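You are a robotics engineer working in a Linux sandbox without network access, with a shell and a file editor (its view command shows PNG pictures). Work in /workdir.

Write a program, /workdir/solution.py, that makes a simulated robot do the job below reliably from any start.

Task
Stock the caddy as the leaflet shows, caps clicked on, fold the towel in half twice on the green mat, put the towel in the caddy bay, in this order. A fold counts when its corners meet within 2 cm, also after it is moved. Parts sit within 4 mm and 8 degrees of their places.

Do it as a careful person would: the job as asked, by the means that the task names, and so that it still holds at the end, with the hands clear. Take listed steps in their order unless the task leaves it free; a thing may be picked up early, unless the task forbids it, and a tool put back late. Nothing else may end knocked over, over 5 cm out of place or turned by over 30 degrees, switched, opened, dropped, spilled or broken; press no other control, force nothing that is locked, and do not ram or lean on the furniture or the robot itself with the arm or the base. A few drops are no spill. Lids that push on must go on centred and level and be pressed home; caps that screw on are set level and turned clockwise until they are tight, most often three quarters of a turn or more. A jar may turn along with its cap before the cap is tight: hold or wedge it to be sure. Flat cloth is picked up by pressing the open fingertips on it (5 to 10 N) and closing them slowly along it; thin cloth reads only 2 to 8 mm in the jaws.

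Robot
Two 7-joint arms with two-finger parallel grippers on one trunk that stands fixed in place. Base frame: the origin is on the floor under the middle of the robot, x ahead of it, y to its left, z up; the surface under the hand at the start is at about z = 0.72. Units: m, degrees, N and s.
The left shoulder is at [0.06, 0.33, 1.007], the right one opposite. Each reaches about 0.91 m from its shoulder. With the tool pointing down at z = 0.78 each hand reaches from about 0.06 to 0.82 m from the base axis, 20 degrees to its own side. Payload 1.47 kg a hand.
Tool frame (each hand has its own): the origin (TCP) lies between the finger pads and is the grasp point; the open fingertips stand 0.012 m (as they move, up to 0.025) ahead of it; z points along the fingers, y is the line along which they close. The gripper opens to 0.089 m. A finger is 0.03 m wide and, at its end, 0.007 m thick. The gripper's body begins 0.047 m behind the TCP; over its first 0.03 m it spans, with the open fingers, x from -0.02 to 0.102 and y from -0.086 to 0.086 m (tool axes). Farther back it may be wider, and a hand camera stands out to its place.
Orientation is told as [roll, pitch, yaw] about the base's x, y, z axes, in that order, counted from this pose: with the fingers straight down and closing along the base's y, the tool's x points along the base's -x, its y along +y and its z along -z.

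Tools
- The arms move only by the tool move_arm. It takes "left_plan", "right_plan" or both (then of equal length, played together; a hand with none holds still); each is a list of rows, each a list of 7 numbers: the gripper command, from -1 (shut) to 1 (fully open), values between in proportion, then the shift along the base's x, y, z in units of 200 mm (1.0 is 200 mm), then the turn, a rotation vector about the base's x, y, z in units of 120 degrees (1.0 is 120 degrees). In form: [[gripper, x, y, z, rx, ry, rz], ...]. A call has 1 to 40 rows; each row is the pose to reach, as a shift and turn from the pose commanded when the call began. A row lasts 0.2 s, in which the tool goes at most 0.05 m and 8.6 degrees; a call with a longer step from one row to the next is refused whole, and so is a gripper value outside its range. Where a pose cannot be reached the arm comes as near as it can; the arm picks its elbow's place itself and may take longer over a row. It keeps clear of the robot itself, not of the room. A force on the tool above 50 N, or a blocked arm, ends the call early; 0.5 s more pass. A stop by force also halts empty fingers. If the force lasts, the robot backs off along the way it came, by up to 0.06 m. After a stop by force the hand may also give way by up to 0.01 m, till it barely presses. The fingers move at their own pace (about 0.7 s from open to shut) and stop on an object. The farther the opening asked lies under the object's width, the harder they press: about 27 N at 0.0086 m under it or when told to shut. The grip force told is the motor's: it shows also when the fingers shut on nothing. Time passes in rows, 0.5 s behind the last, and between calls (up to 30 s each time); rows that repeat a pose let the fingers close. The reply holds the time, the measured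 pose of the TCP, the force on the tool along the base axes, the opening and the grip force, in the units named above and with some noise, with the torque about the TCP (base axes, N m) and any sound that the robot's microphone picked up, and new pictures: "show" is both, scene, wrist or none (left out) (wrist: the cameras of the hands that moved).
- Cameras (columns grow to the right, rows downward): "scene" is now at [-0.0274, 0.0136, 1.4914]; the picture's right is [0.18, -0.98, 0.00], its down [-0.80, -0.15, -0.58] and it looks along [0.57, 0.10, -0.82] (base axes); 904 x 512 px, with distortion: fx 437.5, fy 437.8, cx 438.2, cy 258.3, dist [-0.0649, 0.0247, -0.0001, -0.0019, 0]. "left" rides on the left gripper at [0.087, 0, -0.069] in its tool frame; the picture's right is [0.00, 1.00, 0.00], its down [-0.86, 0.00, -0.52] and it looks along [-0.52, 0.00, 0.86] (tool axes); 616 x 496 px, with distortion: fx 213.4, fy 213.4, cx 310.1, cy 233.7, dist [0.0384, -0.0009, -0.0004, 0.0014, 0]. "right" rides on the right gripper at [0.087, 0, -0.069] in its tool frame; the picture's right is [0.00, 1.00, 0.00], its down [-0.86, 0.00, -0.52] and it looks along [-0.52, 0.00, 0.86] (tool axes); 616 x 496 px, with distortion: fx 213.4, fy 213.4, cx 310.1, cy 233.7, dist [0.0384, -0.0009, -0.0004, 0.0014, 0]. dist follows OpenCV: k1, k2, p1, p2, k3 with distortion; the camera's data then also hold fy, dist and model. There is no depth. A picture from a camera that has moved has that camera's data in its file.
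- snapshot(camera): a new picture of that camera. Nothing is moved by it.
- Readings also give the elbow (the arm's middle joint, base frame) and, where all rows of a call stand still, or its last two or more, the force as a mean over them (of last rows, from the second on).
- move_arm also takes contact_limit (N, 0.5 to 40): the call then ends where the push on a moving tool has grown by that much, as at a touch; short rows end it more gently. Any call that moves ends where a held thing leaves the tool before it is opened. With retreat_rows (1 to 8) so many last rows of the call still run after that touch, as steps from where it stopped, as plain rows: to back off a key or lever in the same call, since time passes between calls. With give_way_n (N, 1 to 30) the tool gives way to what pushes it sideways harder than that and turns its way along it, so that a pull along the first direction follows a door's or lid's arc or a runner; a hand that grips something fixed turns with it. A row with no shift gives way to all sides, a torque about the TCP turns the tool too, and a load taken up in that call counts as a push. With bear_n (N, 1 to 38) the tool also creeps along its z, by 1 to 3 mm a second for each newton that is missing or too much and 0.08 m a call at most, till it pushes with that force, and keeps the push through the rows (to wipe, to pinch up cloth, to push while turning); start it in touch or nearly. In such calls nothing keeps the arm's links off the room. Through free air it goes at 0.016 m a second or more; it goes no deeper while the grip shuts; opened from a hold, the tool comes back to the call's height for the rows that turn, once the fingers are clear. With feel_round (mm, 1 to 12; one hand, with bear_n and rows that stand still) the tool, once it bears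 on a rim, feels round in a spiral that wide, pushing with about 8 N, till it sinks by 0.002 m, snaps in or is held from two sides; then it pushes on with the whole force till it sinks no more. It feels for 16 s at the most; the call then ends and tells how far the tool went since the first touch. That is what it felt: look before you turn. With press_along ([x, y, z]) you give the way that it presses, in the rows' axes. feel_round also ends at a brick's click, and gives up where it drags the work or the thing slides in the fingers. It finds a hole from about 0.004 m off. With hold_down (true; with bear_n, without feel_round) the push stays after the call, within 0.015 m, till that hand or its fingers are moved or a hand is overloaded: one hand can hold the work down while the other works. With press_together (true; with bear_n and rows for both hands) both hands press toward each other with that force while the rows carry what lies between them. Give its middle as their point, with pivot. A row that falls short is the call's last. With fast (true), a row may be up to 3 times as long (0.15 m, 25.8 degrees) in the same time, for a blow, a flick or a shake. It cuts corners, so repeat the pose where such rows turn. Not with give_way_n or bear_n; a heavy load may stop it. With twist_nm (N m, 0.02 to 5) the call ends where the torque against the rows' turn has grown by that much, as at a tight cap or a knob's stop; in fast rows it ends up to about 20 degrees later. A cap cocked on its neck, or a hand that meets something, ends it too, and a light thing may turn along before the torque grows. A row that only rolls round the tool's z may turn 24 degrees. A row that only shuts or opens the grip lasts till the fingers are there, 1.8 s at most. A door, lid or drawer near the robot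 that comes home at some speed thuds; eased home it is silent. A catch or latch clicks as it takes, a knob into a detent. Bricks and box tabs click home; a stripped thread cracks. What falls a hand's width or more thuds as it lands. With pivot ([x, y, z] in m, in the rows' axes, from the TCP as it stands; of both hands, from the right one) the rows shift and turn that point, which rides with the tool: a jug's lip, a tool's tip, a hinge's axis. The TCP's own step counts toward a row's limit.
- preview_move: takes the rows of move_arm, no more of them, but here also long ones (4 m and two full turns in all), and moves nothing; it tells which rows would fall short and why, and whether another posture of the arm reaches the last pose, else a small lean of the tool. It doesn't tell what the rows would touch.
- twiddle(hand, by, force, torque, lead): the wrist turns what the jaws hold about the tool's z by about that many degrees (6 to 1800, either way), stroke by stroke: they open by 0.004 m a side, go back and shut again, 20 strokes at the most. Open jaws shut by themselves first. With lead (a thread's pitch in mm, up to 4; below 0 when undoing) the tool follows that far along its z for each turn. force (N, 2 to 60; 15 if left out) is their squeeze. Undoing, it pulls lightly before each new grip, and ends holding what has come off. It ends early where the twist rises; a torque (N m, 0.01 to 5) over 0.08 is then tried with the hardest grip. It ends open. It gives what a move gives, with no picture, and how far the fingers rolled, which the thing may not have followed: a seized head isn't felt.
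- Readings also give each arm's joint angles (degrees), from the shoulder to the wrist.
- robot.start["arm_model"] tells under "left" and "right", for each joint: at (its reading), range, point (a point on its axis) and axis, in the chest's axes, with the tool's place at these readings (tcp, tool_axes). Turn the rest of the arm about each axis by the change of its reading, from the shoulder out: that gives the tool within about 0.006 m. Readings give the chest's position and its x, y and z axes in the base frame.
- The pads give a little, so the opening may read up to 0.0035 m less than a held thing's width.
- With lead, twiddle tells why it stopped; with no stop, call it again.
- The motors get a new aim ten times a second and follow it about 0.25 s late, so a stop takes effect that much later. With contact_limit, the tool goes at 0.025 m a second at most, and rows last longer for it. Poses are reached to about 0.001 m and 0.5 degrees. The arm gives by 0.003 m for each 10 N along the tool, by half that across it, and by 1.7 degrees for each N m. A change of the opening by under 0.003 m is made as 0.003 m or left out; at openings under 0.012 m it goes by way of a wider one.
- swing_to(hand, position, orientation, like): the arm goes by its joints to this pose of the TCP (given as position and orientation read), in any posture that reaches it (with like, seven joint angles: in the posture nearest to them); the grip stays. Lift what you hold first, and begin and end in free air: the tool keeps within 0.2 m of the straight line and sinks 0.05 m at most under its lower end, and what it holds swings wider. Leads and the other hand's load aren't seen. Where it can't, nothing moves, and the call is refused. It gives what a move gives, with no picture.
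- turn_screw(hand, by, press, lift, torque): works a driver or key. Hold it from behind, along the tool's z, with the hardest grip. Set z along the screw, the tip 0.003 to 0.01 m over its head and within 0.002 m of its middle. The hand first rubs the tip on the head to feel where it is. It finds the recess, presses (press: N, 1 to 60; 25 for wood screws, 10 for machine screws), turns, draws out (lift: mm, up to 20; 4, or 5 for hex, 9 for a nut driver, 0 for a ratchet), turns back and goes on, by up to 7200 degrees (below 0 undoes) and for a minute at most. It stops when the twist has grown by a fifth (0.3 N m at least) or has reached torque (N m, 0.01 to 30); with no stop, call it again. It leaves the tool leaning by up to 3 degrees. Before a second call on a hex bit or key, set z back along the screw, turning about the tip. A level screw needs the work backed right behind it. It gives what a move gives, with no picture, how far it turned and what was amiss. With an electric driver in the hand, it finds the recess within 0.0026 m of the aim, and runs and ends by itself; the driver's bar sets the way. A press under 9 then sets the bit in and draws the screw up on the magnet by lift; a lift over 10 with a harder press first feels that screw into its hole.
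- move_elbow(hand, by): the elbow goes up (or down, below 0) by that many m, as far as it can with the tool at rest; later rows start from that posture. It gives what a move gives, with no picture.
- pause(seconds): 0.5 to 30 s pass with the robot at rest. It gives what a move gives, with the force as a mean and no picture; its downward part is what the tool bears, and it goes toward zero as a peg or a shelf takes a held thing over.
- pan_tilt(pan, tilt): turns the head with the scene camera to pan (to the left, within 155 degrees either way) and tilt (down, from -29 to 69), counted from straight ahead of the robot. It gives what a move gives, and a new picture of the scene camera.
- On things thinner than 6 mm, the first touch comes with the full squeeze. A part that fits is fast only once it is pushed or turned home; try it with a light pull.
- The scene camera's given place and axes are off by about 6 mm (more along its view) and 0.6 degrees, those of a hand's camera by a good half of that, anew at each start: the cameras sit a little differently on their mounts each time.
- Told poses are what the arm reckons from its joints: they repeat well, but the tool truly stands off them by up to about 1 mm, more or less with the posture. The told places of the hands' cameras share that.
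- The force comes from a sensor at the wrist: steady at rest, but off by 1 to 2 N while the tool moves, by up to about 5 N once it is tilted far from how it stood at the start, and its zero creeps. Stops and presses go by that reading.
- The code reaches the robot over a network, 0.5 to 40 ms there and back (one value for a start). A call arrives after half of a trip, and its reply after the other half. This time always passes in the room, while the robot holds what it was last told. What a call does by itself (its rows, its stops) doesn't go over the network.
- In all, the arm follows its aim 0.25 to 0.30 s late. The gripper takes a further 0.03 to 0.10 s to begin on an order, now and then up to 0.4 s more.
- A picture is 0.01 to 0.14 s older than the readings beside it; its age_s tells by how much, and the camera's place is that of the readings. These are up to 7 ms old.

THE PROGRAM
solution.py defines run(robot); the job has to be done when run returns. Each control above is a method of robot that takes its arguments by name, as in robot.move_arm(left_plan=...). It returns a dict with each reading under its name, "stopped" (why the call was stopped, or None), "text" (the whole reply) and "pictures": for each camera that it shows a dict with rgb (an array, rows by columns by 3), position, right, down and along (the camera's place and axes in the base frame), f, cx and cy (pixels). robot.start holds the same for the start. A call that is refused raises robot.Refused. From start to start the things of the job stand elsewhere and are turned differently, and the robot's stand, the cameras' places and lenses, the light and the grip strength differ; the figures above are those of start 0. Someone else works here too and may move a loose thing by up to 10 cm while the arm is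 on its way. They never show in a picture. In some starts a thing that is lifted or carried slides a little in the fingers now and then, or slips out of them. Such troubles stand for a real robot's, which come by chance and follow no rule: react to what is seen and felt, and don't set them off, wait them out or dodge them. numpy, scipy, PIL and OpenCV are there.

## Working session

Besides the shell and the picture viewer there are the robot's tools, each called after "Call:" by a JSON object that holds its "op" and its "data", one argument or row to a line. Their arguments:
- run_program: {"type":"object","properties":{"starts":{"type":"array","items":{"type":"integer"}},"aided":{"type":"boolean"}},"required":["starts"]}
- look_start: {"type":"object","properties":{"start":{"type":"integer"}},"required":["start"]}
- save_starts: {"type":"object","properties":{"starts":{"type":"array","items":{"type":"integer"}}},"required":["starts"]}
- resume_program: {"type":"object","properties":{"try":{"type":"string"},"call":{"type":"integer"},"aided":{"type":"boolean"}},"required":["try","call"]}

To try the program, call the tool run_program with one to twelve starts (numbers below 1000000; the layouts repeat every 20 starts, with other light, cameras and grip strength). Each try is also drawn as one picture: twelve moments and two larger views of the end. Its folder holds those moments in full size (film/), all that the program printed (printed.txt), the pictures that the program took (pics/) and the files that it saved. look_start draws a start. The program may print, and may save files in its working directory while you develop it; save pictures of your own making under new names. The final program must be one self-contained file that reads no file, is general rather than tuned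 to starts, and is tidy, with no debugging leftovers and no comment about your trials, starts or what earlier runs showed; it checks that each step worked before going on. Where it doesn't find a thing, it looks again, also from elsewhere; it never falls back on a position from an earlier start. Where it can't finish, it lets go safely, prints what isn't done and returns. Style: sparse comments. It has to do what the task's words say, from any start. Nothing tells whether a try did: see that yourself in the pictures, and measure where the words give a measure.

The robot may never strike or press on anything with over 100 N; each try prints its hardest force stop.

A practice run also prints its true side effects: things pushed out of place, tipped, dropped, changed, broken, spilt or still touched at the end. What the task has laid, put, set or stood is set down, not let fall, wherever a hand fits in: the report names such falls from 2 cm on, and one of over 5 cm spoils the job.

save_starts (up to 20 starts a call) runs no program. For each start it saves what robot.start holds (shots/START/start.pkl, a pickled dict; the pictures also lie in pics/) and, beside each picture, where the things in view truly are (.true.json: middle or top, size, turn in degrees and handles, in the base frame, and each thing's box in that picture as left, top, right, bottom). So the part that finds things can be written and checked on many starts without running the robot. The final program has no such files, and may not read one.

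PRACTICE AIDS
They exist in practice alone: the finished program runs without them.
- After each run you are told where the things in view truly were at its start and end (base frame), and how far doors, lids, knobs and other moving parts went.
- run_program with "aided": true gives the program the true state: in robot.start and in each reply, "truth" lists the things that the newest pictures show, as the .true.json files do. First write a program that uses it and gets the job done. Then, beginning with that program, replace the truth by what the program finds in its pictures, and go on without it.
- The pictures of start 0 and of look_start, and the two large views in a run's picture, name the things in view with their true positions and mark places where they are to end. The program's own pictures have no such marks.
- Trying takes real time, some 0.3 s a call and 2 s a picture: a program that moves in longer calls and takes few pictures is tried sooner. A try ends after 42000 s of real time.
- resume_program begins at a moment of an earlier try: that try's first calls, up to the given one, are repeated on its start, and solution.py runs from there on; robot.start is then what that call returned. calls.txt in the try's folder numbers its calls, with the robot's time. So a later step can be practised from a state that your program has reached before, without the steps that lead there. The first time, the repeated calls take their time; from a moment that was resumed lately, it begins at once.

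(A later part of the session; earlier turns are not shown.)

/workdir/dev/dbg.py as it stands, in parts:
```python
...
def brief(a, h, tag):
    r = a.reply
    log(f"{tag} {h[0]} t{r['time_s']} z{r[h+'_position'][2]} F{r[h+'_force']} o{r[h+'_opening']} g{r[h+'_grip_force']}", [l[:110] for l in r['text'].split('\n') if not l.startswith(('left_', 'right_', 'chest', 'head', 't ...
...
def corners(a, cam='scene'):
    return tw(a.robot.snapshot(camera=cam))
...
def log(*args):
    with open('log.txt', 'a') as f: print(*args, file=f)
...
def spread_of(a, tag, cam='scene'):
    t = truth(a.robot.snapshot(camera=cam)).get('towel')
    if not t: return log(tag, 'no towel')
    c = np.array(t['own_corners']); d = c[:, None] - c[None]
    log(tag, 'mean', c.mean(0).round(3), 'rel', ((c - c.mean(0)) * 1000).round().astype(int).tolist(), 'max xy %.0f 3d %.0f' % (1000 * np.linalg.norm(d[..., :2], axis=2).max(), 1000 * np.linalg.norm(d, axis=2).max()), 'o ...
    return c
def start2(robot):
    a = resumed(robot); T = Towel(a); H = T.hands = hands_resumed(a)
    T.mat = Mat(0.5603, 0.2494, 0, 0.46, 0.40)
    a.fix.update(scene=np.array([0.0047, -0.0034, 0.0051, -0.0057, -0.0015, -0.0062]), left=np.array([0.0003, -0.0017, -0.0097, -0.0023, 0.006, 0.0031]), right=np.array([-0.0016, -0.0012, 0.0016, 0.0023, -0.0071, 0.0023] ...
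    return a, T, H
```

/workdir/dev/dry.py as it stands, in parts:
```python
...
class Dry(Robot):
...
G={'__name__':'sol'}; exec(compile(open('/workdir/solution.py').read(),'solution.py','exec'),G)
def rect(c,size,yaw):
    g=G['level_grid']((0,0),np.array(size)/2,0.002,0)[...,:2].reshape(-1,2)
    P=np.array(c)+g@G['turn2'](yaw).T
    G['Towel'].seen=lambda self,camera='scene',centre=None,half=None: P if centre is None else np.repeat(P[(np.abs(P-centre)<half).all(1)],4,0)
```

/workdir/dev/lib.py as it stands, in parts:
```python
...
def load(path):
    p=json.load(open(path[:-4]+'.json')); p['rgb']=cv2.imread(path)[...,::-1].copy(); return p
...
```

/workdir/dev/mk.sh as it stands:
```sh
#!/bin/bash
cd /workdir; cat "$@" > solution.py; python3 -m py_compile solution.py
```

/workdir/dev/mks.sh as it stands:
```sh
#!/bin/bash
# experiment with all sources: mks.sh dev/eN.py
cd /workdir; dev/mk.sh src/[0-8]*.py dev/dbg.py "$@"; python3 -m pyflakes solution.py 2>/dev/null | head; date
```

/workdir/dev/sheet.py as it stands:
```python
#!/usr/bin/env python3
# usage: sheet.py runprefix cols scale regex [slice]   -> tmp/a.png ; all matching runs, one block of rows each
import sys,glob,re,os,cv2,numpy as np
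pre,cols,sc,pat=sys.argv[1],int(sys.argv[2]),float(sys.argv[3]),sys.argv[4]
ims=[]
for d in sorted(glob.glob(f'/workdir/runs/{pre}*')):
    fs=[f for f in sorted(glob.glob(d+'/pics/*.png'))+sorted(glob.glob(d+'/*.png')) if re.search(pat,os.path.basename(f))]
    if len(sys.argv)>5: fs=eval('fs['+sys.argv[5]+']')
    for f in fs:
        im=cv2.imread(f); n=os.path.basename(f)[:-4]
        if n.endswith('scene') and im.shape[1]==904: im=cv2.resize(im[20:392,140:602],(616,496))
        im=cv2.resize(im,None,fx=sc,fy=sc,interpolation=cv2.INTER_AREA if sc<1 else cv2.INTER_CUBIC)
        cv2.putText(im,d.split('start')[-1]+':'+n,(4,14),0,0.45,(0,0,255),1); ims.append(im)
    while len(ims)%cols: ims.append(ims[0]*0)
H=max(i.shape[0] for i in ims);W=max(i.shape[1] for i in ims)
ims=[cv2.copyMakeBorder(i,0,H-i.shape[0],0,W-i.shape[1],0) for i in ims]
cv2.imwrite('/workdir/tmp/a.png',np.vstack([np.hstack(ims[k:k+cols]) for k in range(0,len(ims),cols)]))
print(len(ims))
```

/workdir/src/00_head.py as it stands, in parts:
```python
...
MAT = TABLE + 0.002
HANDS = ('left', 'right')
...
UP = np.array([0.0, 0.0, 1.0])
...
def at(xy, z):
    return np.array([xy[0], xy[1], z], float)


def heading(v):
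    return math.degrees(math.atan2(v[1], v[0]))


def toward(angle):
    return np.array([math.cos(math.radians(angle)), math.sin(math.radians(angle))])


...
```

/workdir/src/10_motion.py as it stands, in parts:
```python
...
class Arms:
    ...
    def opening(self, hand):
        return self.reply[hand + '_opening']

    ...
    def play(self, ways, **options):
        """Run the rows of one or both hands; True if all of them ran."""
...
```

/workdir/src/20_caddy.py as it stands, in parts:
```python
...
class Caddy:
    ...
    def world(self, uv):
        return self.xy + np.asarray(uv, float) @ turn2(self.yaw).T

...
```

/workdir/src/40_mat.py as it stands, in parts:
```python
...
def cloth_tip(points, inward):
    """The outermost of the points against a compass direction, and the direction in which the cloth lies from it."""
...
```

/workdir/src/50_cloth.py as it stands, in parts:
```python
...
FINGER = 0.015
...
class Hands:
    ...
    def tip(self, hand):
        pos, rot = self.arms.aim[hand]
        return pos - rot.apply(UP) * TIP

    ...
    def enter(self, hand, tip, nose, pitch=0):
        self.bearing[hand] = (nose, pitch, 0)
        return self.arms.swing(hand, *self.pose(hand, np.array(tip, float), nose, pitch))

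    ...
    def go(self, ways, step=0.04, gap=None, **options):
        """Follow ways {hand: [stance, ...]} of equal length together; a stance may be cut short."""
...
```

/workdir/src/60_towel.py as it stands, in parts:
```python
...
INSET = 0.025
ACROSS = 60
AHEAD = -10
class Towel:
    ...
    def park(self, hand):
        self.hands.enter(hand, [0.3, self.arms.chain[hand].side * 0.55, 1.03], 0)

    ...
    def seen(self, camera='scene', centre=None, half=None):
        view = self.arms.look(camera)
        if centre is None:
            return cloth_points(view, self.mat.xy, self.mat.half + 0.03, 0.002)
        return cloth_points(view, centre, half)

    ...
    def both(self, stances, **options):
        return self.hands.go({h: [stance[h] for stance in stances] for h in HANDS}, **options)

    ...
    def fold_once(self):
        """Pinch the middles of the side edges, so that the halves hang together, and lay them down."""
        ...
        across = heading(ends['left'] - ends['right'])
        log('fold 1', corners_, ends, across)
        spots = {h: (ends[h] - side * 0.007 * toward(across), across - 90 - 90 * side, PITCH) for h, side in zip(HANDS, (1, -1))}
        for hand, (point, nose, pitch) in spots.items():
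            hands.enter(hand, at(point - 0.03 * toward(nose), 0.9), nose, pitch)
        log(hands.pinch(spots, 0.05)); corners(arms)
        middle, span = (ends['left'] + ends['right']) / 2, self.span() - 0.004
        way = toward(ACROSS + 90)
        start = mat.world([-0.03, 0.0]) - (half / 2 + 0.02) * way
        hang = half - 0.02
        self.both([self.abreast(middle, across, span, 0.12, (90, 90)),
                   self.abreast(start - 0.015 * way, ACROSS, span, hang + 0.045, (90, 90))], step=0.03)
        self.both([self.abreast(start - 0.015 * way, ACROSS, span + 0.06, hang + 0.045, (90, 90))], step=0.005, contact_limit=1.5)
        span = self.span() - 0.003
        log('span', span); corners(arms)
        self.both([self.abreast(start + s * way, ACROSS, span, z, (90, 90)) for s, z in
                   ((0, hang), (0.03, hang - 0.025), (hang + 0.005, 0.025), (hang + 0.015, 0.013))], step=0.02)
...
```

View /workdir/tmp/a.png

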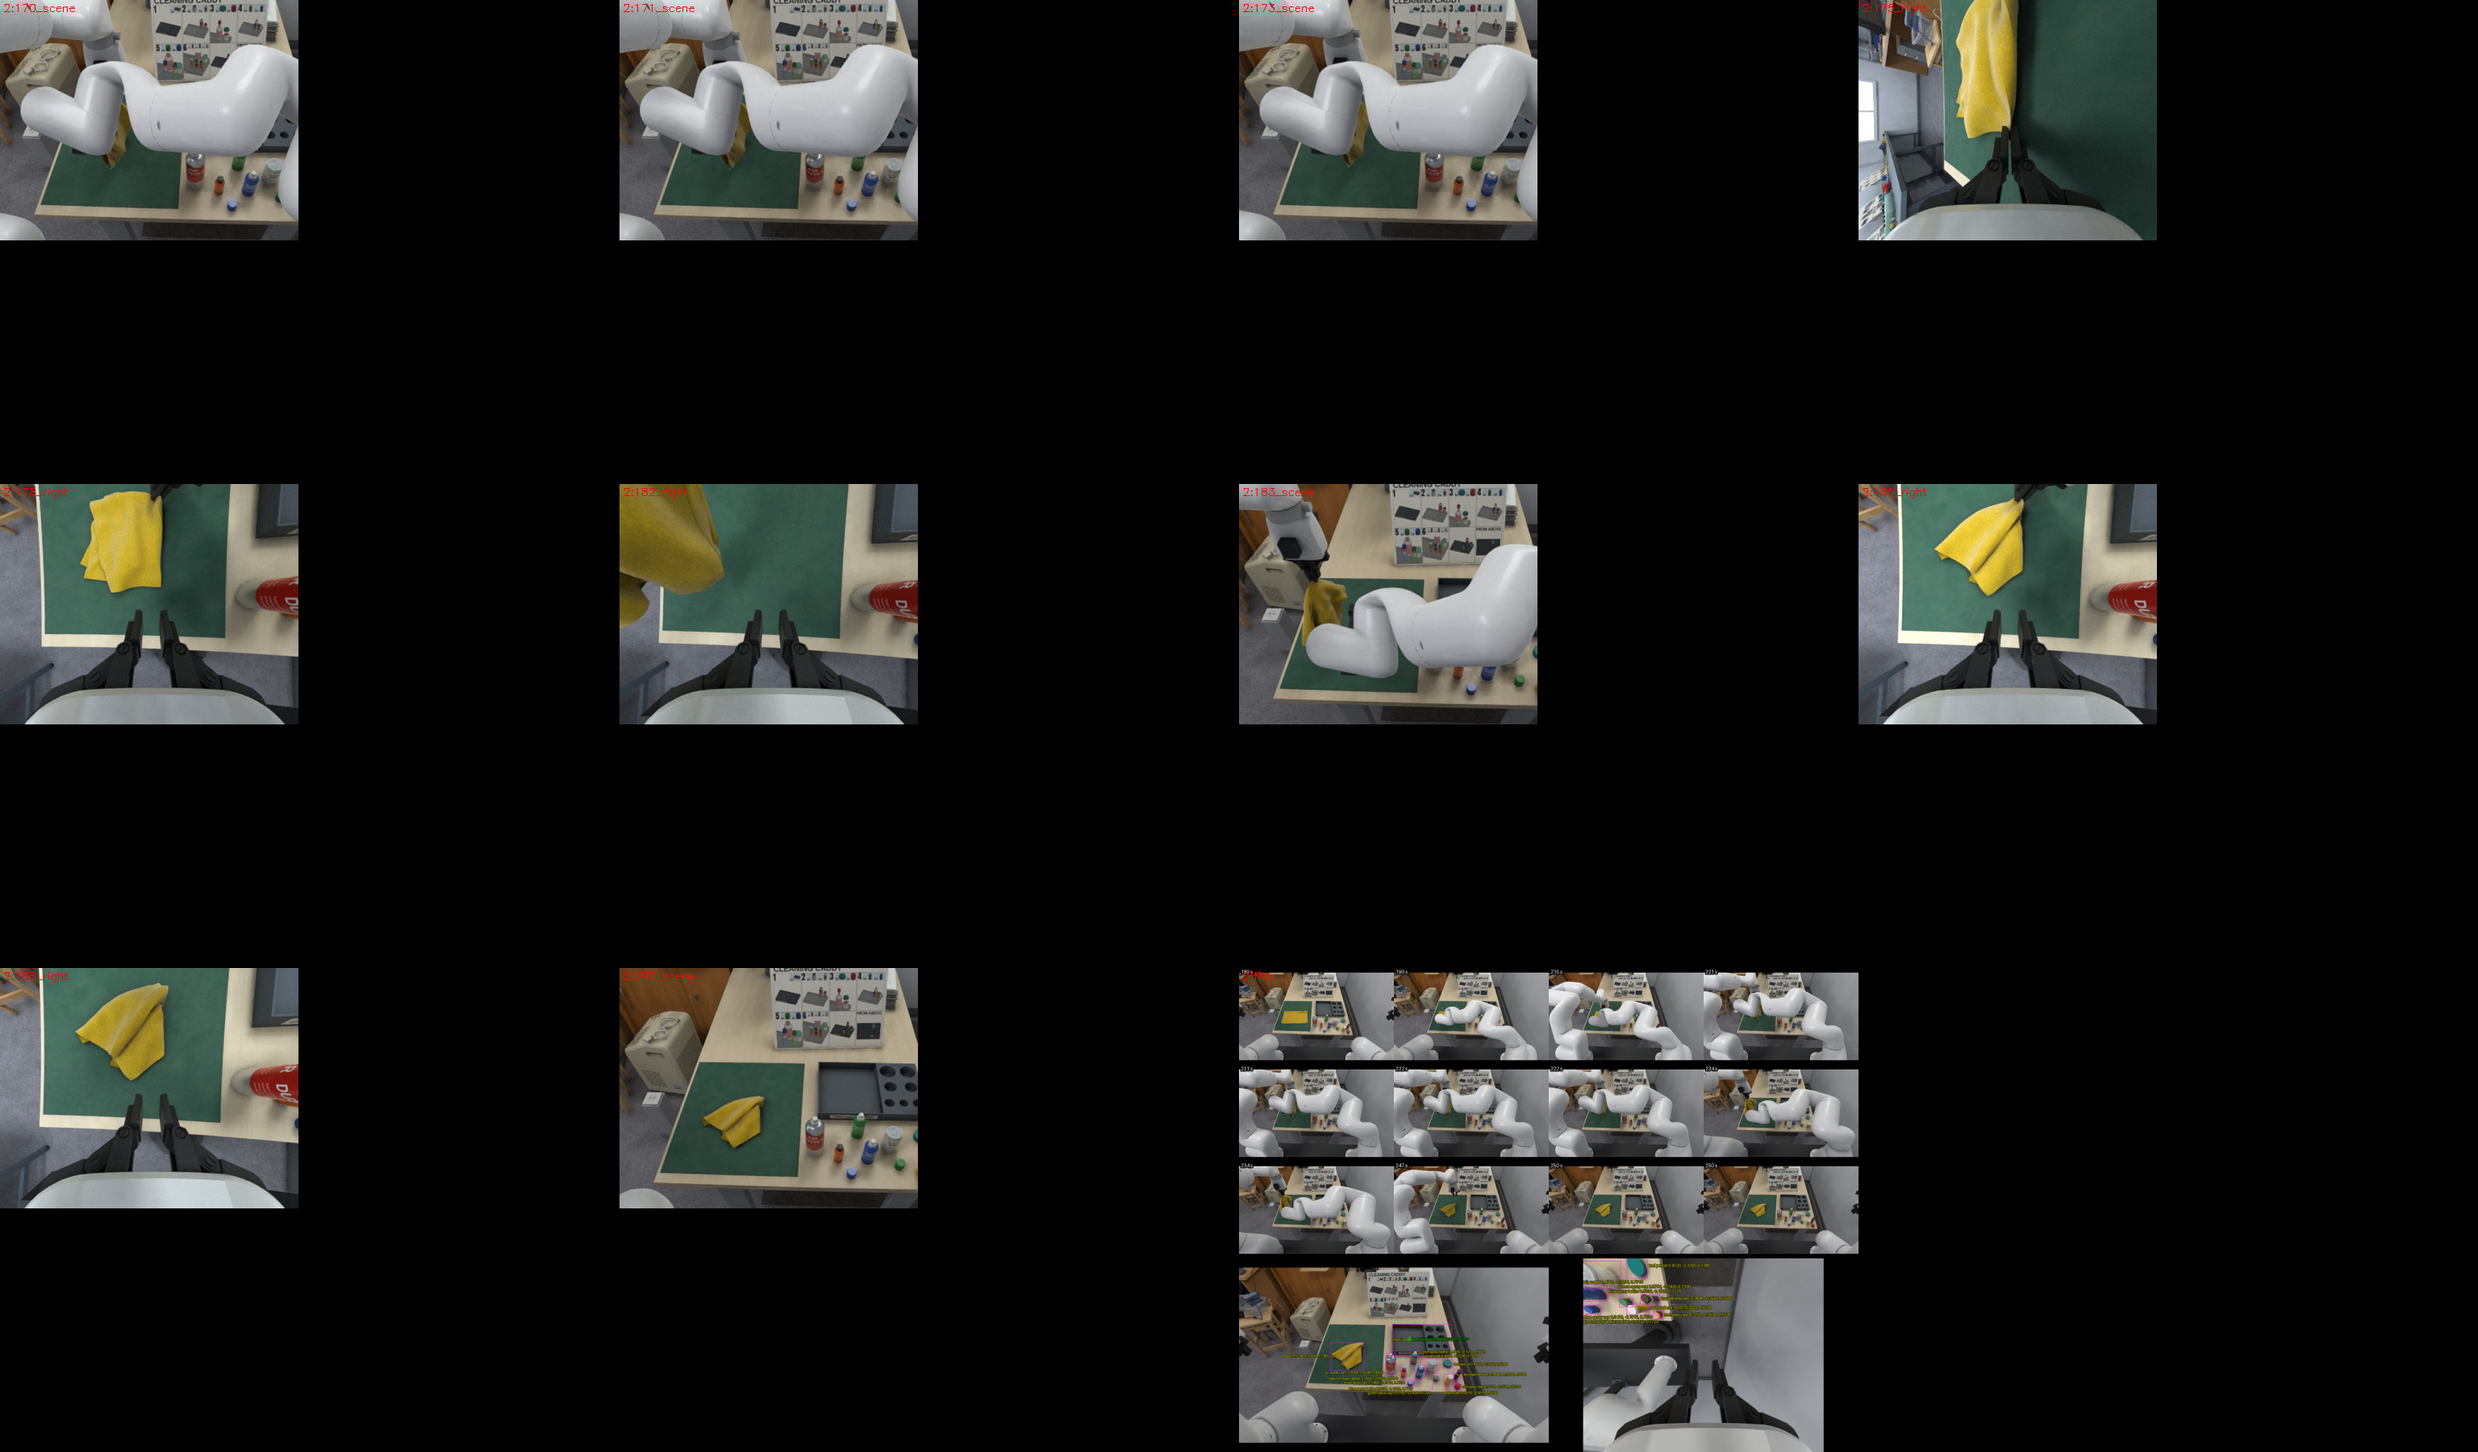

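```bash
cd /workdir; sed -i "s#+sorted(glob.glob(d+'/\*.png')) if#+[g for g in sorted(glob.glob(d+'/*.png')) if 'film' not in g] if#" dev/sheet.py; python - <<'E'
import json,numpy as np,glob
for s in range(9,20):
    T={}
    for f in glob.glob(f'shots/{s}/pics/000_*.true.json'): T.update({t['name']:t for t in json.load(open(f))['things']})
    m=T.get('green mat',{'top':[0,0]})['top'];b=T.get('caddy bay',{'top':[0,0]})['top'];w=T.get('towel',{})
    print(s,'mat',m[:2],'bay',b[:2],T.get('caddy bay',{}).get('yaw'),'dL %.2f dR %.2f'%(np.hypot(b[0]-.06,b[1]-.33),np.hypot(b[0]-.06,b[1]+.33)),'towel',w.get('centre'))
E
cat dev/clr.py; cat dev/dry.py; cat src/35_grips.py | head -40
```

```text
9 mat [0, 0] bay [0.629, -0.239] 88.0 dL 0.80 dR 0.58 towel [0.544, 0.229, 0.745]
10 mat [0.66, 0.3] bay [0.753, -0.034] -89.0 dL 0.78 dR 0.75 towel [0.651, 0.348, 0.741]
11 mat [0.56, 0.2] bay [0.65, -0.138] -92.0 dL 0.75 dR 0.62 towel [0.527, 0.119, 0.74]
12 mat [0.56, 0.25] bay [0.644, -0.13] -85.0 dL 0.74 dR 0.62 towel [0.57, 0.203, 0.74]
13 mat [0.56, 0.25] bay [0.639, -0.076] -94.0 dL 0.71 dR 0.63 towel [0.499, 0.234, 0.74]
14 mat [0, 0] bay [0.698, -0.234] -87.0 dL 0.85 dR 0.65 towel [0.568, 0.113, 0.741]
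15 mat [0.56, 0.3] bay [0.655, -0.056] -92.0 dL 0.71 dR 0.66 towel [0.565, 0.334, 0.741]
16 mat [0.56, 0.25] bay [0.653, -0.113] -89.0 dL 0.74 dR 0.63 towel [0.546, 0.236, 0.741]
17 mat [0.56, 0.1] bay [0.644, -0.237] -89.0 dL 0.81 dR 0.59 towel [0.571, 0.037, 0.741]
18 mat [0.56, 0.25] bay [0.635, -0.076] -91.0 dL 0.70 dR 0.63 towel [0.564, 0.293, 0.741]
19 mat [0.56, 0.2] bay [0.646, -0.183] -89.0 dL 0.78 dR 0.60 towel [0.548, 0.145, 0.741]
import sys; sys.path.insert(0,'/workdir/dev')
from lib import *
S=pickle.load(open('/workdir/shots/0/start.pkl','rb'))
class R: start=S
A=Arms(R); H=Hands(A)
def skeleton(h,stance,elbow=0):
    pos,rot=H.pose(h,np.array(stance[0],float),*stance[1:])
    j=A.chain[h].posture(pos,rot,elbow,bent=10)
    if j is None: return None,None,None
    tcp,tool,p,ax=A.chain[h].forward(np.radians(j))
    pts=[p[0],p[3],p[4],p[6],tcp+rot.apply(UP)*0.06]
    extra=math.degrees((rot*attitude(stance[1]+180,stance[2]).inv()).magnitude())
    return np.vstack([np.linspace(a,b,12) for a,b in zip(pts,pts[1:])]),j,extra
def clear(l,r,el=0,er=0):
    a,ja,ea=skeleton('left',l,el); b,jb,eb=skeleton('right',r,er)
    if a is None or b is None: return 'unreach '+('L' if a is None else '')+('R' if b is None else '')
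    d=np.linalg.norm(a[:,None]-b[None],axis=2); i,k=np.unravel_index(d.argmin(),d.shape)
    return f'{d.min():.3f} (seg {i//12},{k//12}) lean {ea:.0f},{eb:.0f}'
if __name__=='__main__':
  for mat in ((.56,.35),(.56,.25),(.56,.1),(.66,.3),(.66,.15)):
    m=np.array(mat); print('mat',mat)
    for n,off,span,z,pl,pr,rev in ((0,(-.13,-.03),.145,0,0,25,1),(0,(-.13,-.03),.145,.18,0,25,1),(25,(-.08,-.02),.145,0,25,25,0),(25,(-.08,-.02),.145,.18,25,25,0),(115,(-.08,-.02),.27,0,25,25,0),(115,(-.08,-.02),.27,.2,25,25,0),(0,(-.05,-.1),.27,0,0,10,1),(0,(-.05,-.1),.27,.2,0,10,1),(10,(-.04,-.08),.33,0,0,25,1),(10,(-.04,-.08),.33,.2,0,25,1),(100,(-.04,-.08),.145,0,25,25,0)):
        c=m+off; w=toward(n)*span/2
        print('  n',n,'span',span,'z',z,clear((at(c+w,MAT+z),n-180*(1-rev),pl),(at(c-w,MAT+z),n,pr)))
# kinematic dry run: load solution.py, fake robot, Towel.seen replaced by a given rectangle
import sys,glob,json,pickle,cv2,numpy as np,os,runpy
from scipy.spatial.transform import Rotation as Rot
src=open('/workdir/dev/mock.py').read()
exec(src[src.index('class Robot'):src.index("os.chdir")])
class Dry(Robot):
    def __init__(s,k=2):
        s.start=pickle.load(open(f'/workdir/shots/{k}/start.pkl','rb')); s.r=dict(s.start); s.r['stopped']=None; s.n=0
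    def snapshot(s,camera):
        return {'pictures':{camera:s.start['pictures'][camera]},'truth':[dict(name='towel',own_corners=[[.4,.1,.72],[.4,.11,.72],[.5,.2,.8],[.5,.3,.8]],lies_open=1,top_z=.8)]}
    def move_arm(s,**kw):
        r=Robot.move_arm(s,**kw)
        for h in ('left','right'):
            if r[h+'_opening']<0.002: r[h+'_opening']=0.003
        return r
os.chdir('/workdir/tmp'); open('log.txt','w')
G={'__name__':'sol'}; exec(compile(open('/workdir/solution.py').read(),'solution.py','exec'),G)
def rect(c,size,yaw):
    g=G['level_grid']((0,0),np.array(size)/2,0.002,0)[...,:2].reshape(-1,2)
    P=np.array(c)+g@G['turn2'](yaw).T
    G['Towel'].seen=lambda self,camera='scene',centre=None,half=None: P if centre is None else np.repeat(P[(np.abs(P-centre)<half).all(1)],4,0)


# ---------------------------------------------------------------- choosing grips

# Heights over a part's foot at which the fingers may end, best first.
GRIPS = {'can': (0.09, 0.102), 'pot': (0.04, 0.052), 'blue bottle': (0.042, 0.056), 'green bottle': (0.042, 0.056),
         'remover': (0.037, 0.042), 'swab tube': (0.042, 0.058), 'brush': (0.038, 0.058), 'lid': (0.003,),
         'red cap': (0.005, 0.013), 'blue cap': (0.005, 0.013), 'green cap': (0.005, 0.013)}


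def finger_reach(gap):
    return math.sqrt(0.05 ** 2 - ((gap - 0.02) / 2) ** 2) - 0.0245


def tool_axes(rot):
    return rot.as_matrix() @ TOOL_AT_REST


def hand_points(gap):
    """Points on the surface of a hand, in tool axes: (fingers, everything else)."""
    tip = finger_reach(gap)
    fingers = [(x, side * (gap / 2 + thick), tip - back) for side in (-1, 1) for x in np.linspace(-0.015, 0.015, 5)
               for back, thick in ((0, 0), (0, 0.007), (0.01, 0.013), (0.02, 0.013), (0.032, 0.013), (0.045, 0.013))]
    elbow = [np.interp(gap, (0, 0.026, 0.05, 0.066, 0.089), values) for values in
             ((0.052, 0.063, 0.074, 0.08, 0.088), (-0.04, -0.047, -0.053, -0.06, -0.071))]
    link = [*np.linspace((gap / 2 + 0.013, tip - 0.03), elbow, 7), *np.linspace(elbow, (0.051, -0.1), 4)[1:]]
    rest = [(x, side * y, z) for y, z in link for side in (-1, 1) for x in (-0.007, 0.007)]
    rest += [(x, y, -0.047) for x in np.linspace(-0.022, 0.022, 5) for y in np.linspace(-0.051, 0.051, 9)]
    rest += [(side * np.interp(-z, (0.047, 0.11), (0.022, 0.036)), y, z) for side in (-1, 1)
             for y in np.linspace(-0.051, 0.051, 7) for z in np.arange(-0.062, -0.16, -0.015)]
    rest += [(*(0.045 * toward(a)), z) for a in range(0, 360, 30) for z in np.arange(-0.17, -0.27, -0.02)]
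    rest += [(x, y, z) for x, z in ((0.05, -0.085), (0.065, -0.08), (0.078, -0.074), (0.09, -0.068), (0.1, -0.068),
                                    (0.111, -0.075), (0.111, -0.09), (0.1, -0.105)) for y in (-0.017, 0, 0.017)]
    return np.array(fingers), np.array(rest)


def room_for(points, bodies, caddy):
    """Least distance of each set of points from the bodies, the caddy and the leaflet that stands behind it."""
    uv = caddy.local(points[..., :2])
    outside = np.linalg.norm(np.maximum(np.abs(uv) - CADDY_HALF, 0), axis=-1)
```

```bash
cd /workdir
cat > dev/e19.py <<'E'

HEM = 0.045
def pair(T, middle, ahead, span, height, pitch=35, roll=0):
    return {h: (at(middle + side * toward(ahead + 90) * span / 2, MAT + height), ahead - 90 * side, pitch, side * roll) for h, side in zip(HANDS, (1, -1))}

def hem(T, ends, inset=0.015, pitch=35, roll=5, gap=0.06, enter=True):
    a, H = T.arms, T.hands
    ahead = heading(ends['left'] - ends['right']) - 90
    way = toward(ahead)
    c, s = toward(pitch)
    span = np.linalg.norm(ends['left'] - ends['right']) - 2 * (inset + FINGER * c)
    middle = (ends['left'] + ends['right']) / 2 + (HEM - gap / 2) * way
    if enter:
        for h, st in pair(T, middle, ahead, span + 0.1, 0.2, pitch).items():
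            H.enter(h, *st[:3])
    T.both([pair(T, middle, ahead, span, FINGER * s + z, pitch, roll) for z in (0.04, 0.008)], gap=gap, step=0.02)
    press = {'bear_n': 5, 'press_along': [0, 0, -1]}
    a.play({h: [(*a.aim[h], gap)] * 5 for h in HANDS}, **press)
    for h in HANDS: brief(a, h, 'touch')
    corners(a, 'right')
    a.play({h: [(a.aim[h][0] + at(way * (gap - g) / 2, 0), a.aim[h][1], g) for g in np.linspace(gap, 0.016, 10)[1:]] for h in HANDS}, **press)
    for h in HANDS: brief(a, h, 'closed')
    corners(a, 'right'); corners(a, 'left')
    a.play({h: [(a.aim[h][0] + 0.005 * UP, a.aim[h][1], g) for g in (0.016, 0.016, 0)] for h in HANDS})
    H.go({h: [(H.tip(h) + 0.03 * UP,)] for h in HANDS}, step=0.015)
    for h in HANDS: brief(a, h, 'up')
    corners(a, 'right')
    return (H.tip('left') + H.tip('right'))[:2] / 2, ahead, span

def unhem(T, ahead, gap=0.05):
    a, H = T.arms, T.hands
    way = toward(ahead)
    a.play({h: [(a.aim[h][0] - at(way * g / 2, 0), a.aim[h][1], g) for g in np.linspace(0.01, gap, 6)] for h in HANDS})
    spread_of(a, 'open', 'right')
    H.go({h: [(H.tip(h) + at(-back * toward(H.bearing[h][0]) - out * way, up),) for out, back, up in ((0.02, 0, 0.008), (0.03, 0.03, 0.08))] for h in HANDS}, step=0.015)
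    spread_of(a, 'free', 'right')

def near_ends(T, ahead):
    points = T.seen()
    return {h: cloth_tip(points, ahead - 45 * side)[0] for h, side in zip(HANDS, (1, -1))}

def run(robot):
    a, T, H = start2(robot)
    mat = T.mat
    ends = near_ends(T, 60); log(ends)
    middle, ahead, span = hem(T, ends)
    way = toward(0)
    start = mat.world([-0.17, -0.03])
    L = 0.30 - HEM
    T.both([pair(T, middle + 0.05 * toward(ahead), ahead, span, 0.15), pair(T, middle + 0.08 * toward(ahead), ahead - 10, span, L + 0.03),
            pair(T, start - 0.015 * way, 0, span, L + 0.05)], step=0.03)
    T.both([pair(T, start - 0.015 * way, 0, span + 0.04, L + 0.05)], step=0.005, contact_limit=1.5)
    log('span', span, T.span(), a.opening('left'), a.opening('right')); corners(a)
    span = T.span() - 0.003
    T.both([pair(T, start + s * way, 0, span, z) for s, z in ((0, L + 0.005), (0.03, L - 0.02), (0.18, L - 0.15))], step=0.02)
    corners(a); corners(a, 'right')
    ends = near_ends(T, 0); log(ends)
    ahead = heading(ends['left'] - ends['right']) - 90
    way = toward(ahead)
    end = (ends['left'] + ends['right']) / 2 + (HEM - 0.005) * way
    T.both([pair(T, end + s * way, ahead, span, z) for s, z in ((0.105, 0.11), (0.06, 0.095), (0.02, 0.055), (0.003, 0.028), (0, 0.018))], step=0.02)
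    spread_of(a, 'placed', 'right')
    unhem(T, ahead)
    H.go({h: [(at(H.tip(h), 0.92),)] for h in HANDS})
    for h in HANDS: H.park(h)
    spread_of(a, 'parked')
E
dev/mks.sh dev/e19.py; cat > tmp/d.py <<'E'
exec(open('/workdir/dev/dry.py').read()); rect((0.535,0.235),(0.3,0.18),60); G['run'](Dry()); print(open('log.txt').read()[-600:])
E
python tmp/d.py
```

```text
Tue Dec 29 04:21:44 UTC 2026
253363, 0.14907558])}
placed mean [0.45  0.178 0.76 ] rel [[-50, -77, -40], [-50, -67, -40], [50, 23, 40], [50, 122, 40]] max xy 224 3d 237 open 1 top 0.8 o 0.003 0.003
open mean [0.45  0.178 0.76 ] rel [[-50, -77, -40], [-50, -67, -40], [50, 23, 40], [50, 122, 40]] max xy 224 3d 237 open 1 top 0.8 o 0.05 0.05
free mean [0.45  0.178 0.76 ] rel [[-50, -77, -40], [-50, -67, -40], [50, 23, 40], [50, 122, 40]] max xy 224 3d 237 open 1 top 0.8 o 0.05 0.05
parked mean [0.45  0.178 0.76 ] rel [[-50, -77, -40], [-50, -67, -40], [50, 23, 40], [50, 122, 40]] max xy 224 3d 237 open 1 top 0.8 o 0.05 0.05
```

Call:
{"op": "resume_program", "data": {
  "try": "025_start2",
  "call": 105,
  "aided": true
}}

```text
start 2: the program ran to its end; ended at 234 s after 29 calls; force stops 0; side effects: none; picture: runs/026_start2/film.png
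truly, at the start (base frame, m): cleaning caddy middle [0.645, -0.17, 0.738], turned -88.0 degrees; air duster can middle [0.42, 0.004, 0.8], turned -12.0 degrees; wipes pot middle [0.436, -0.22, 0.761], turned 5.0 degrees; blue spray bottle middle [0.393, -0.152, 0.772], turned -2.0 degrees; green spray bottle middle [0.479, -0.127, 0.772], turned -2.0 degrees; swab tube middle [0.351, -0.301, 0.759], turned 92.0 degrees; keyboard brush middle [0.384, -0.356, 0.76], turned -135.0 degrees; label remover bottle middle [0.39, -0.065, 0.757], turned 38.0 degrees; blue spray cap middle [0.34, -0.101, 0.733], turned 177.0 degrees; green spray cap middle [0.37, -0.242, 0.733], turned -146.0 degrees; red spray cap middle [0.327, -0.353, 0.733], turned -12.0 degrees; teal pot lid middle [0.472, -0.326, 0.728], turned -70.0 degrees; towel middle [0.505, 0.295, 0.74], its own corners [[0.535, 0.346, 0.723], [0.598, 0.261, 0.76], [0.581, 0.204, 0.723], [0.371, 0.29, 0.723]], 30% lying open; green mat top [0.56, 0.25, 0.722], turned -90.0 degrees; caddy bay top [0.643, -0.1, 0.725], turned -88.0 degrees
truly, at the end (base frame, m): cleaning caddy middle [0.649, -0.176, 0.738], turned -90.0 degrees; air duster can middle [0.42, 0.004, 0.801], turned -11.0 degrees; wipes pot middle [0.436, -0.22, 0.761], turned 5.0 degrees; blue spray bottle middle [0.393, -0.152, 0.772], turned -2.0 degrees; green spray bottle middle [0.479, -0.127, 0.772], turned -2.0 degrees; swab tube middle [0.351, -0.301, 0.759], turned 92.0 degrees; keyboard brush middle [0.384, -0.356, 0.76], turned -135.0 degrees; label remover bottle middle [0.39, -0.065, 0.757], turned 38.0 degrees; blue spray cap middle [0.34, -0.101, 0.733], turned 177.0 degrees; green spray cap middle [0.37, -0.242, 0.733], turned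 -146.0 degrees; red spray cap middle [0.327, -0.353, 0.733], turned -12.0 degrees; teal pot lid middle [0.472, -0.326, 0.728], turned -70.0 degrees; towel middle [0.443, 0.22, 0.736], its own corners [[0.386, 0.134, 0.73], [0.372, 0.141, 0.731], [0.391, 0.133, 0.731], [0.382, 0.16, 0.723]], 21% lying open; green mat top [0.56, 0.25, 0.722], turned -90.0 degrees; caddy bay top [0.649, -0.106, 0.725], turned -90.0 degrees
```

```bash
cd /workdir; cat runs/026_start2/log.txt; python dev/sheet.py 026 4 0.62 'png'
```

```text
{'left': array([0.38398434, 0.16873498]), 'right': array([0.52364305, 0.07730394])}
touch l t198.7 z0.7538 F[-0.3, 0.7, 0.8] o0.0605 g0.1 
touch r t198.7 z0.7511 F[-2.1, -1.9, 4.9] o0.0605 g1.7 
   towel [[0.684, 0.322, 0.728], [0.523, 0.077, 0.734], [0.526, 0.075, 0.725], [0.685, 0.328, 0.727]] open 0.51 top 0.734 sides [0.006 0.293 0.01  0.299]
closed l t201.1 z0.7512 F[-1.7, 0.4, 4.0] o0.0147 g0.8 
closed r t201.1 z0.7528 F[-0.8, -2.3, 3.6] o0.0143 g0.1 
   towel [[0.684, 0.322, 0.727], [0.527, 0.112, 0.759], [0.536, 0.1, 0.729], [0.685, 0.328, 0.726]] open 0.48 top 0.759 sides [0.006 0.264 0.034 0.272]
   towel [[0.684, 0.322, 0.727], [0.527, 0.112, 0.759], [0.536, 0.1, 0.729], [0.685, 0.328, 0.726]] open 0.48 top 0.759 sides [0.006 0.264 0.034 0.272]
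up l t208.9 z0.7856 F[-0.1, 0.9, 0.7] o0.0035 g4.8 
up r t208.9 z0.7851 F[-0.4, -0.2, 0.0] o0.0029 g23.5 
   towel [[0.681, 0.316, 0.727], [0.524, 0.118, 0.796], [0.543, 0.109, 0.759], [0.684, 0.325, 0.726]] open 0.46 top 0.796 sides [0.01  0.262 0.043 0.26 ]
span 0.11235114885425915 0.1185555526633543 0.0035 0.0029
   towel [[0.378, 0.128, 0.771], [0.375, 0.154, 1.059], [0.375, 0.135, 1.022], [0.38, 0.148, 0.748]] open 0.07 top 1.059 sides [0.031 0.289 0.042 0.274]
   towel [[0.398, 0.132, 0.736], [0.571, 0.156, 0.857], [0.57, 0.136, 0.82], [0.384, 0.154, 0.723]] open 0.3 top 0.857 sides [0.029 0.212 0.042 0.211]
   towel [[0.398, 0.133, 0.736], [0.571, 0.156, 0.857], [0.57, 0.136, 0.82], [0.384, 0.154, 0.723]] open 0.3 top 0.857 sides [0.028 0.212 0.042 0.211]
{'left': array([0.42563489, 0.27497086]), 'right': array([0.38725282, 0.1517153 ])}
placed mean [0.406 0.139 0.741] rel [[-11, -5, -5], [20, 2, 29], [14, -17, -7], [-23, 20, -18]] max xy 52 3d 66 open 0.22 top 0.782 o 0.0035 0.0029
open mean [0.39  0.139 0.733] rel [[3, -7, 0], [-3, -3, 16], [9, -11, -5], [-9, 21, -10]] max xy 37 3d 37 open 0.21 top 0.785 o 0.0495 0.0499
free mean [0.383 0.142 0.729] rel [[3, -8, 1], [-11, -1, 2], [8, -9, 2], [-1, 18, -6]] max xy 28 3d 30 open 0.21 top 0.783 o 0.0495 0.0499
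parked mean [0.383 0.142 0.729] rel [[3, -8, 1], [-11, -1, 2], [8, -9, 2], [-1, 18, -6]] max xy 28 3d 30 open 0.21 top 0.783 o 0.0495 0.0499
16
```

View /workdir/tmp/a.png

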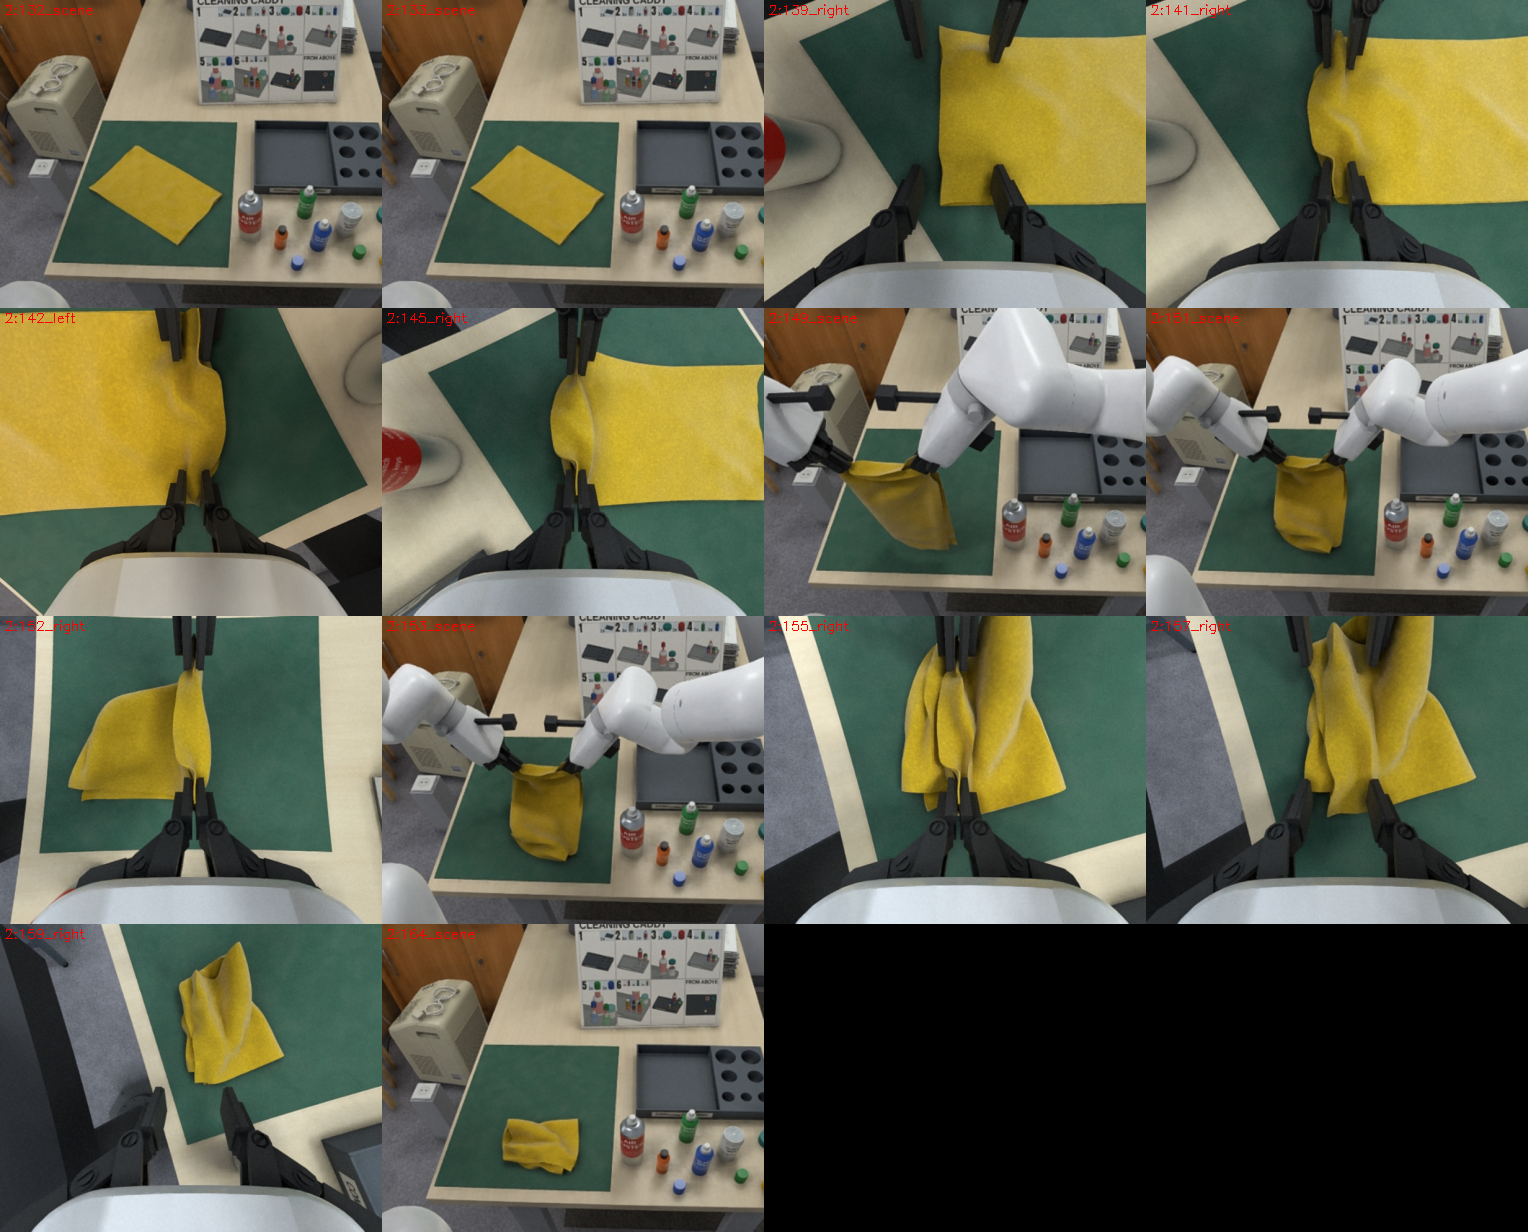

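```bash
cd /workdir
sed -i 's/^ACROSS = 60/ACROSS = 120/; s/start = mat.world(\[-0.03, 0.0\]) - (half/start = mat.world([-0.06, -0.015]) - (half/' src/60_towel.py
cat > dev/hem.py <<'E'

HEM = 0.045
def pair(middle, line, span, height, pitch=(0, 45), roll=0):
    """line: direction from right to left hand; both noses along it. roll>0: fingers toward line+90"""
    return {h: (at(middle + side * toward(line) * span / 2, MAT + height + FINGER * abs(toward(p)[1])), line, p, roll) for h, side, p in zip(HANDS, (1, -1), pitch)}

def hem(T, ends, inward, inset=0.012, pitch=(0, 45), roll=5, gap=0.06, enter=True, depth=HEM):
    a, H = T.arms, T.hands
    line = heading(ends['left'] - ends['right'])
    way = inward * toward(line + 90)
    pts = {h: ends[h] - side * toward(line) * (inset + FINGER * toward(p)[0]) for h, side, p in zip(HANDS, (1, -1), pitch)}
    span = np.linalg.norm(pts['left'] - pts['right'])
    middle = (pts['left'] + pts['right']) / 2 + (depth - gap / 2) * way
    if enter:
        for h, st in pair(middle, line, span + 0.1, 0.2, pitch).items():
            H.enter(h, *st[:3])
    T.both([pair(middle, line, span, z, pitch, inward * roll) for z in (0.04, 0.004)], gap=gap, step=0.02)
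    press = {'bear_n': 5, 'press_along': [0, 0, -1]}
    a.play({h: [(*a.aim[h], gap)] * 5 for h in HANDS}, **press)
    for h in HANDS: brief(a, h, 'touch')
    a.play({h: [(a.aim[h][0] + at(way * (gap - g) / 2, 0), a.aim[h][1], g) for g in np.linspace(gap, 0.016, 10)[1:]] for h in HANDS}, **press)
    corners(a, 'right')
    a.play({h: [(a.aim[h][0] + 0.005 * UP, a.aim[h][1], g) for g in (0.016, 0.016, 0)] for h in HANDS})
    H.go({h: [(H.tip(h) + 0.02 * UP,)] for h in HANDS}, step=0.015)
    for h in HANDS: brief(a, h, 'up')
    corners(a, 'right')
    return (H.tip('left') + H.tip('right'))[:2] / 2, line, span

def quad(T, axis):
    points = T.seen()
    return [{h: cloth_tip(points, axis + 180 * k + (1 - 2 * k) * 45 * side)[0] for h, side in zip(HANDS, (1, -1))} for k in (0, 1)]
E
cat dev/hem.py - > dev/e20.py <<'E'

def run(robot):
    a, T, H = start2(robot)
    T.fold_once()
    ends, goal = quad(T, ACROSS); log(ends, goal)
    middle, line, span = hem(T, ends, 1)
    shift = middle - (ends['left'] + ends['right']) / 2
    line2 = heading(goal['left'] - goal['right'])
    end = (goal['left'] + goal['right']) / 2 + (shift @ toward(line)) * toward(line2) - HEM * toward(line2 + 90)
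    R = np.linalg.norm(end - middle) / 2
    T.both([pair(middle + (end - middle) * (1 - math.cos(t)) / 2, line + (line2 - line) * t / math.pi, span, 0.015 + 0.85 * R * math.sin(t)) for t in np.radians([30, 50, 70, 90, 110, 130, 150, 170])], step=0.02)
    spread_of(a, 'placed', 'right')
    a.play({h: [(*a.aim[h], 0.03)] for h in HANDS})
    spread_of(a, 'open', 'right')
    a.play({h: [(*a.aim[h], 0.07)] for h in HANDS})
    spread_of(a, 'wide', 'right')
    H.go({h: [(H.tip(h) + at(side * back * toward(line), up),) for back, up in ((0.01, 0.03), (0.04, 0.15))] for h, side in zip(HANDS, (1, -1))}, step=0.02)
    spread_of(a, 'free', 'right')
    for h in HANDS: H.park(h)
    spread_of(a, 'parked')
E
dev/mks.sh dev/e20.py; cat > tmp/d.py <<'E'
exec(open('/workdir/dev/dry.py').read()); rect((0.53,0.24),(0.36,0.3),0)
f=G['Towel'].fold_once
def g(s): f(s); rect((0.5,0.235),(0.3,0.18),120)
G['Towel'].fold_once=g
G['run'](Dry()); print([l[:300] for l in open('log.txt') if 'towel' not in l and 'mean' not in l])
E
python tmp/d.py
```

```text
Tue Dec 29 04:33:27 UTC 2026
["fold 1 {'left': array([0.35, 0.39]), 'right': array([0.35, 0.09])} {'left': array([0.53133333, 0.38933333]), 'right': array([0.53133333, 0.09066667])} 90.0\n", " up l t5.0 z0.7899969686020267 F[0.0, 0.0, 0.0] o0.003 g0.0 ['']\n", " up r t5.0 z0.7899969686020267 F[0.0, 0.0, 0.0] o0.003 g0.1 ['']\n", "{'left': 0.003, 'right': 0.003}\n", 'span 0.3104774330555674\n', "{'left': array([0.65294229, 0.15009619]), 'right': array([0.49705771, 0.06009619])} {'left': array([0.50294229, 0.40990381]), 'right': array([0.34705771, 0.31990381])}\n", "touch l t13.0 z0.7509048674522936 F[0.0, 0.0, 0.0] o0.06 g0.0 ['']\n", "touch r t13.0 z0.7542170023778672 F[0.0, 0.0, 0.0] o0.06 g0.1 ['']\n", "up l t16.0 z0.7759048674522937 F[0.0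, 0.0, 0.0] o0.003 g0.0 ['']\n", "up r t16.0 z0.7792170023778672 F[0.0, 0.0, 0.0] o0.003 g0.1 ['']\n"]
```

Call:
{"op": "resume_program", "data": {
  "try": "013_start2",
  "call": 84,
  "aided": true
}}

```text
start 2: the program ran to its end; ended at 213 s after 41 calls; force stops 1, the hardest at 71 N; side effects: none; picture: runs/027_start2/film.png
truly, at the start (base frame, m): cleaning caddy middle [0.645, -0.17, 0.738], turned -88.0 degrees; air duster can middle [0.42, 0.004, 0.8], turned -12.0 degrees; wipes pot middle [0.436, -0.22, 0.761], turned 5.0 degrees; blue spray bottle middle [0.393, -0.152, 0.772], turned -2.0 degrees; green spray bottle middle [0.479, -0.127, 0.772], turned -2.0 degrees; swab tube middle [0.351, -0.301, 0.759], turned 92.0 degrees; keyboard brush middle [0.384, -0.356, 0.76], turned -135.0 degrees; label remover bottle middle [0.39, -0.065, 0.757], turned 38.0 degrees; blue spray cap middle [0.34, -0.101, 0.733], turned 177.0 degrees; green spray cap middle [0.37, -0.242, 0.733], turned -146.0 degrees; red spray cap middle [0.327, -0.353, 0.733], turned -12.0 degrees; teal pot lid middle [0.472, -0.326, 0.728], turned -70.0 degrees; towel middle [0.505, 0.295, 0.74], its own corners [[0.535, 0.346, 0.723], [0.598, 0.261, 0.76], [0.581, 0.204, 0.723], [0.371, 0.29, 0.723]], 30% lying open; green mat top [0.56, 0.25, 0.722], turned -90.0 degrees; caddy bay top [0.643, -0.1, 0.725], turned -88.0 degrees
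truly, at the end (base frame, m): cleaning caddy middle [0.649, -0.176, 0.738], turned -90.0 degrees; air duster can middle [0.42, 0.004, 0.801], turned -12.0 degrees; wipes pot middle [0.436, -0.22, 0.761], turned 5.0 degrees; blue spray bottle middle [0.393, -0.152, 0.772], turned -2.0 degrees; green spray bottle middle [0.479, -0.127, 0.772], turned -2.0 degrees; swab tube middle [0.351, -0.301, 0.759], turned 92.0 degrees; keyboard brush middle [0.384, -0.356, 0.76], turned -135.0 degrees; label remover bottle middle [0.39, -0.065, 0.757], turned 38.0 degrees; blue spray cap middle [0.34, -0.101, 0.733], turned 177.0 degrees; green spray cap middle [0.37, -0.242, 0.733], turned -146.0 degrees; red spray cap middle [0.327, -0.353, 0.733], turned -12.0 degrees; teal pot lid middle [0.472, -0.326, 0.728], turned -70.0 degrees; towel middle [0.508, 0.235, 0.724], its own corners [[0.512, 0.405, 0.726], [0.65, 0.146, 0.734], [0.653, 0.144, 0.725], [0.508, 0.405, 0.725]], 51% lying open; green mat top [0.56, 0.25, 0.722], turned -90.0 degrees; caddy bay top [0.649, -0.106, 0.725], turned -90.0 degrees
```

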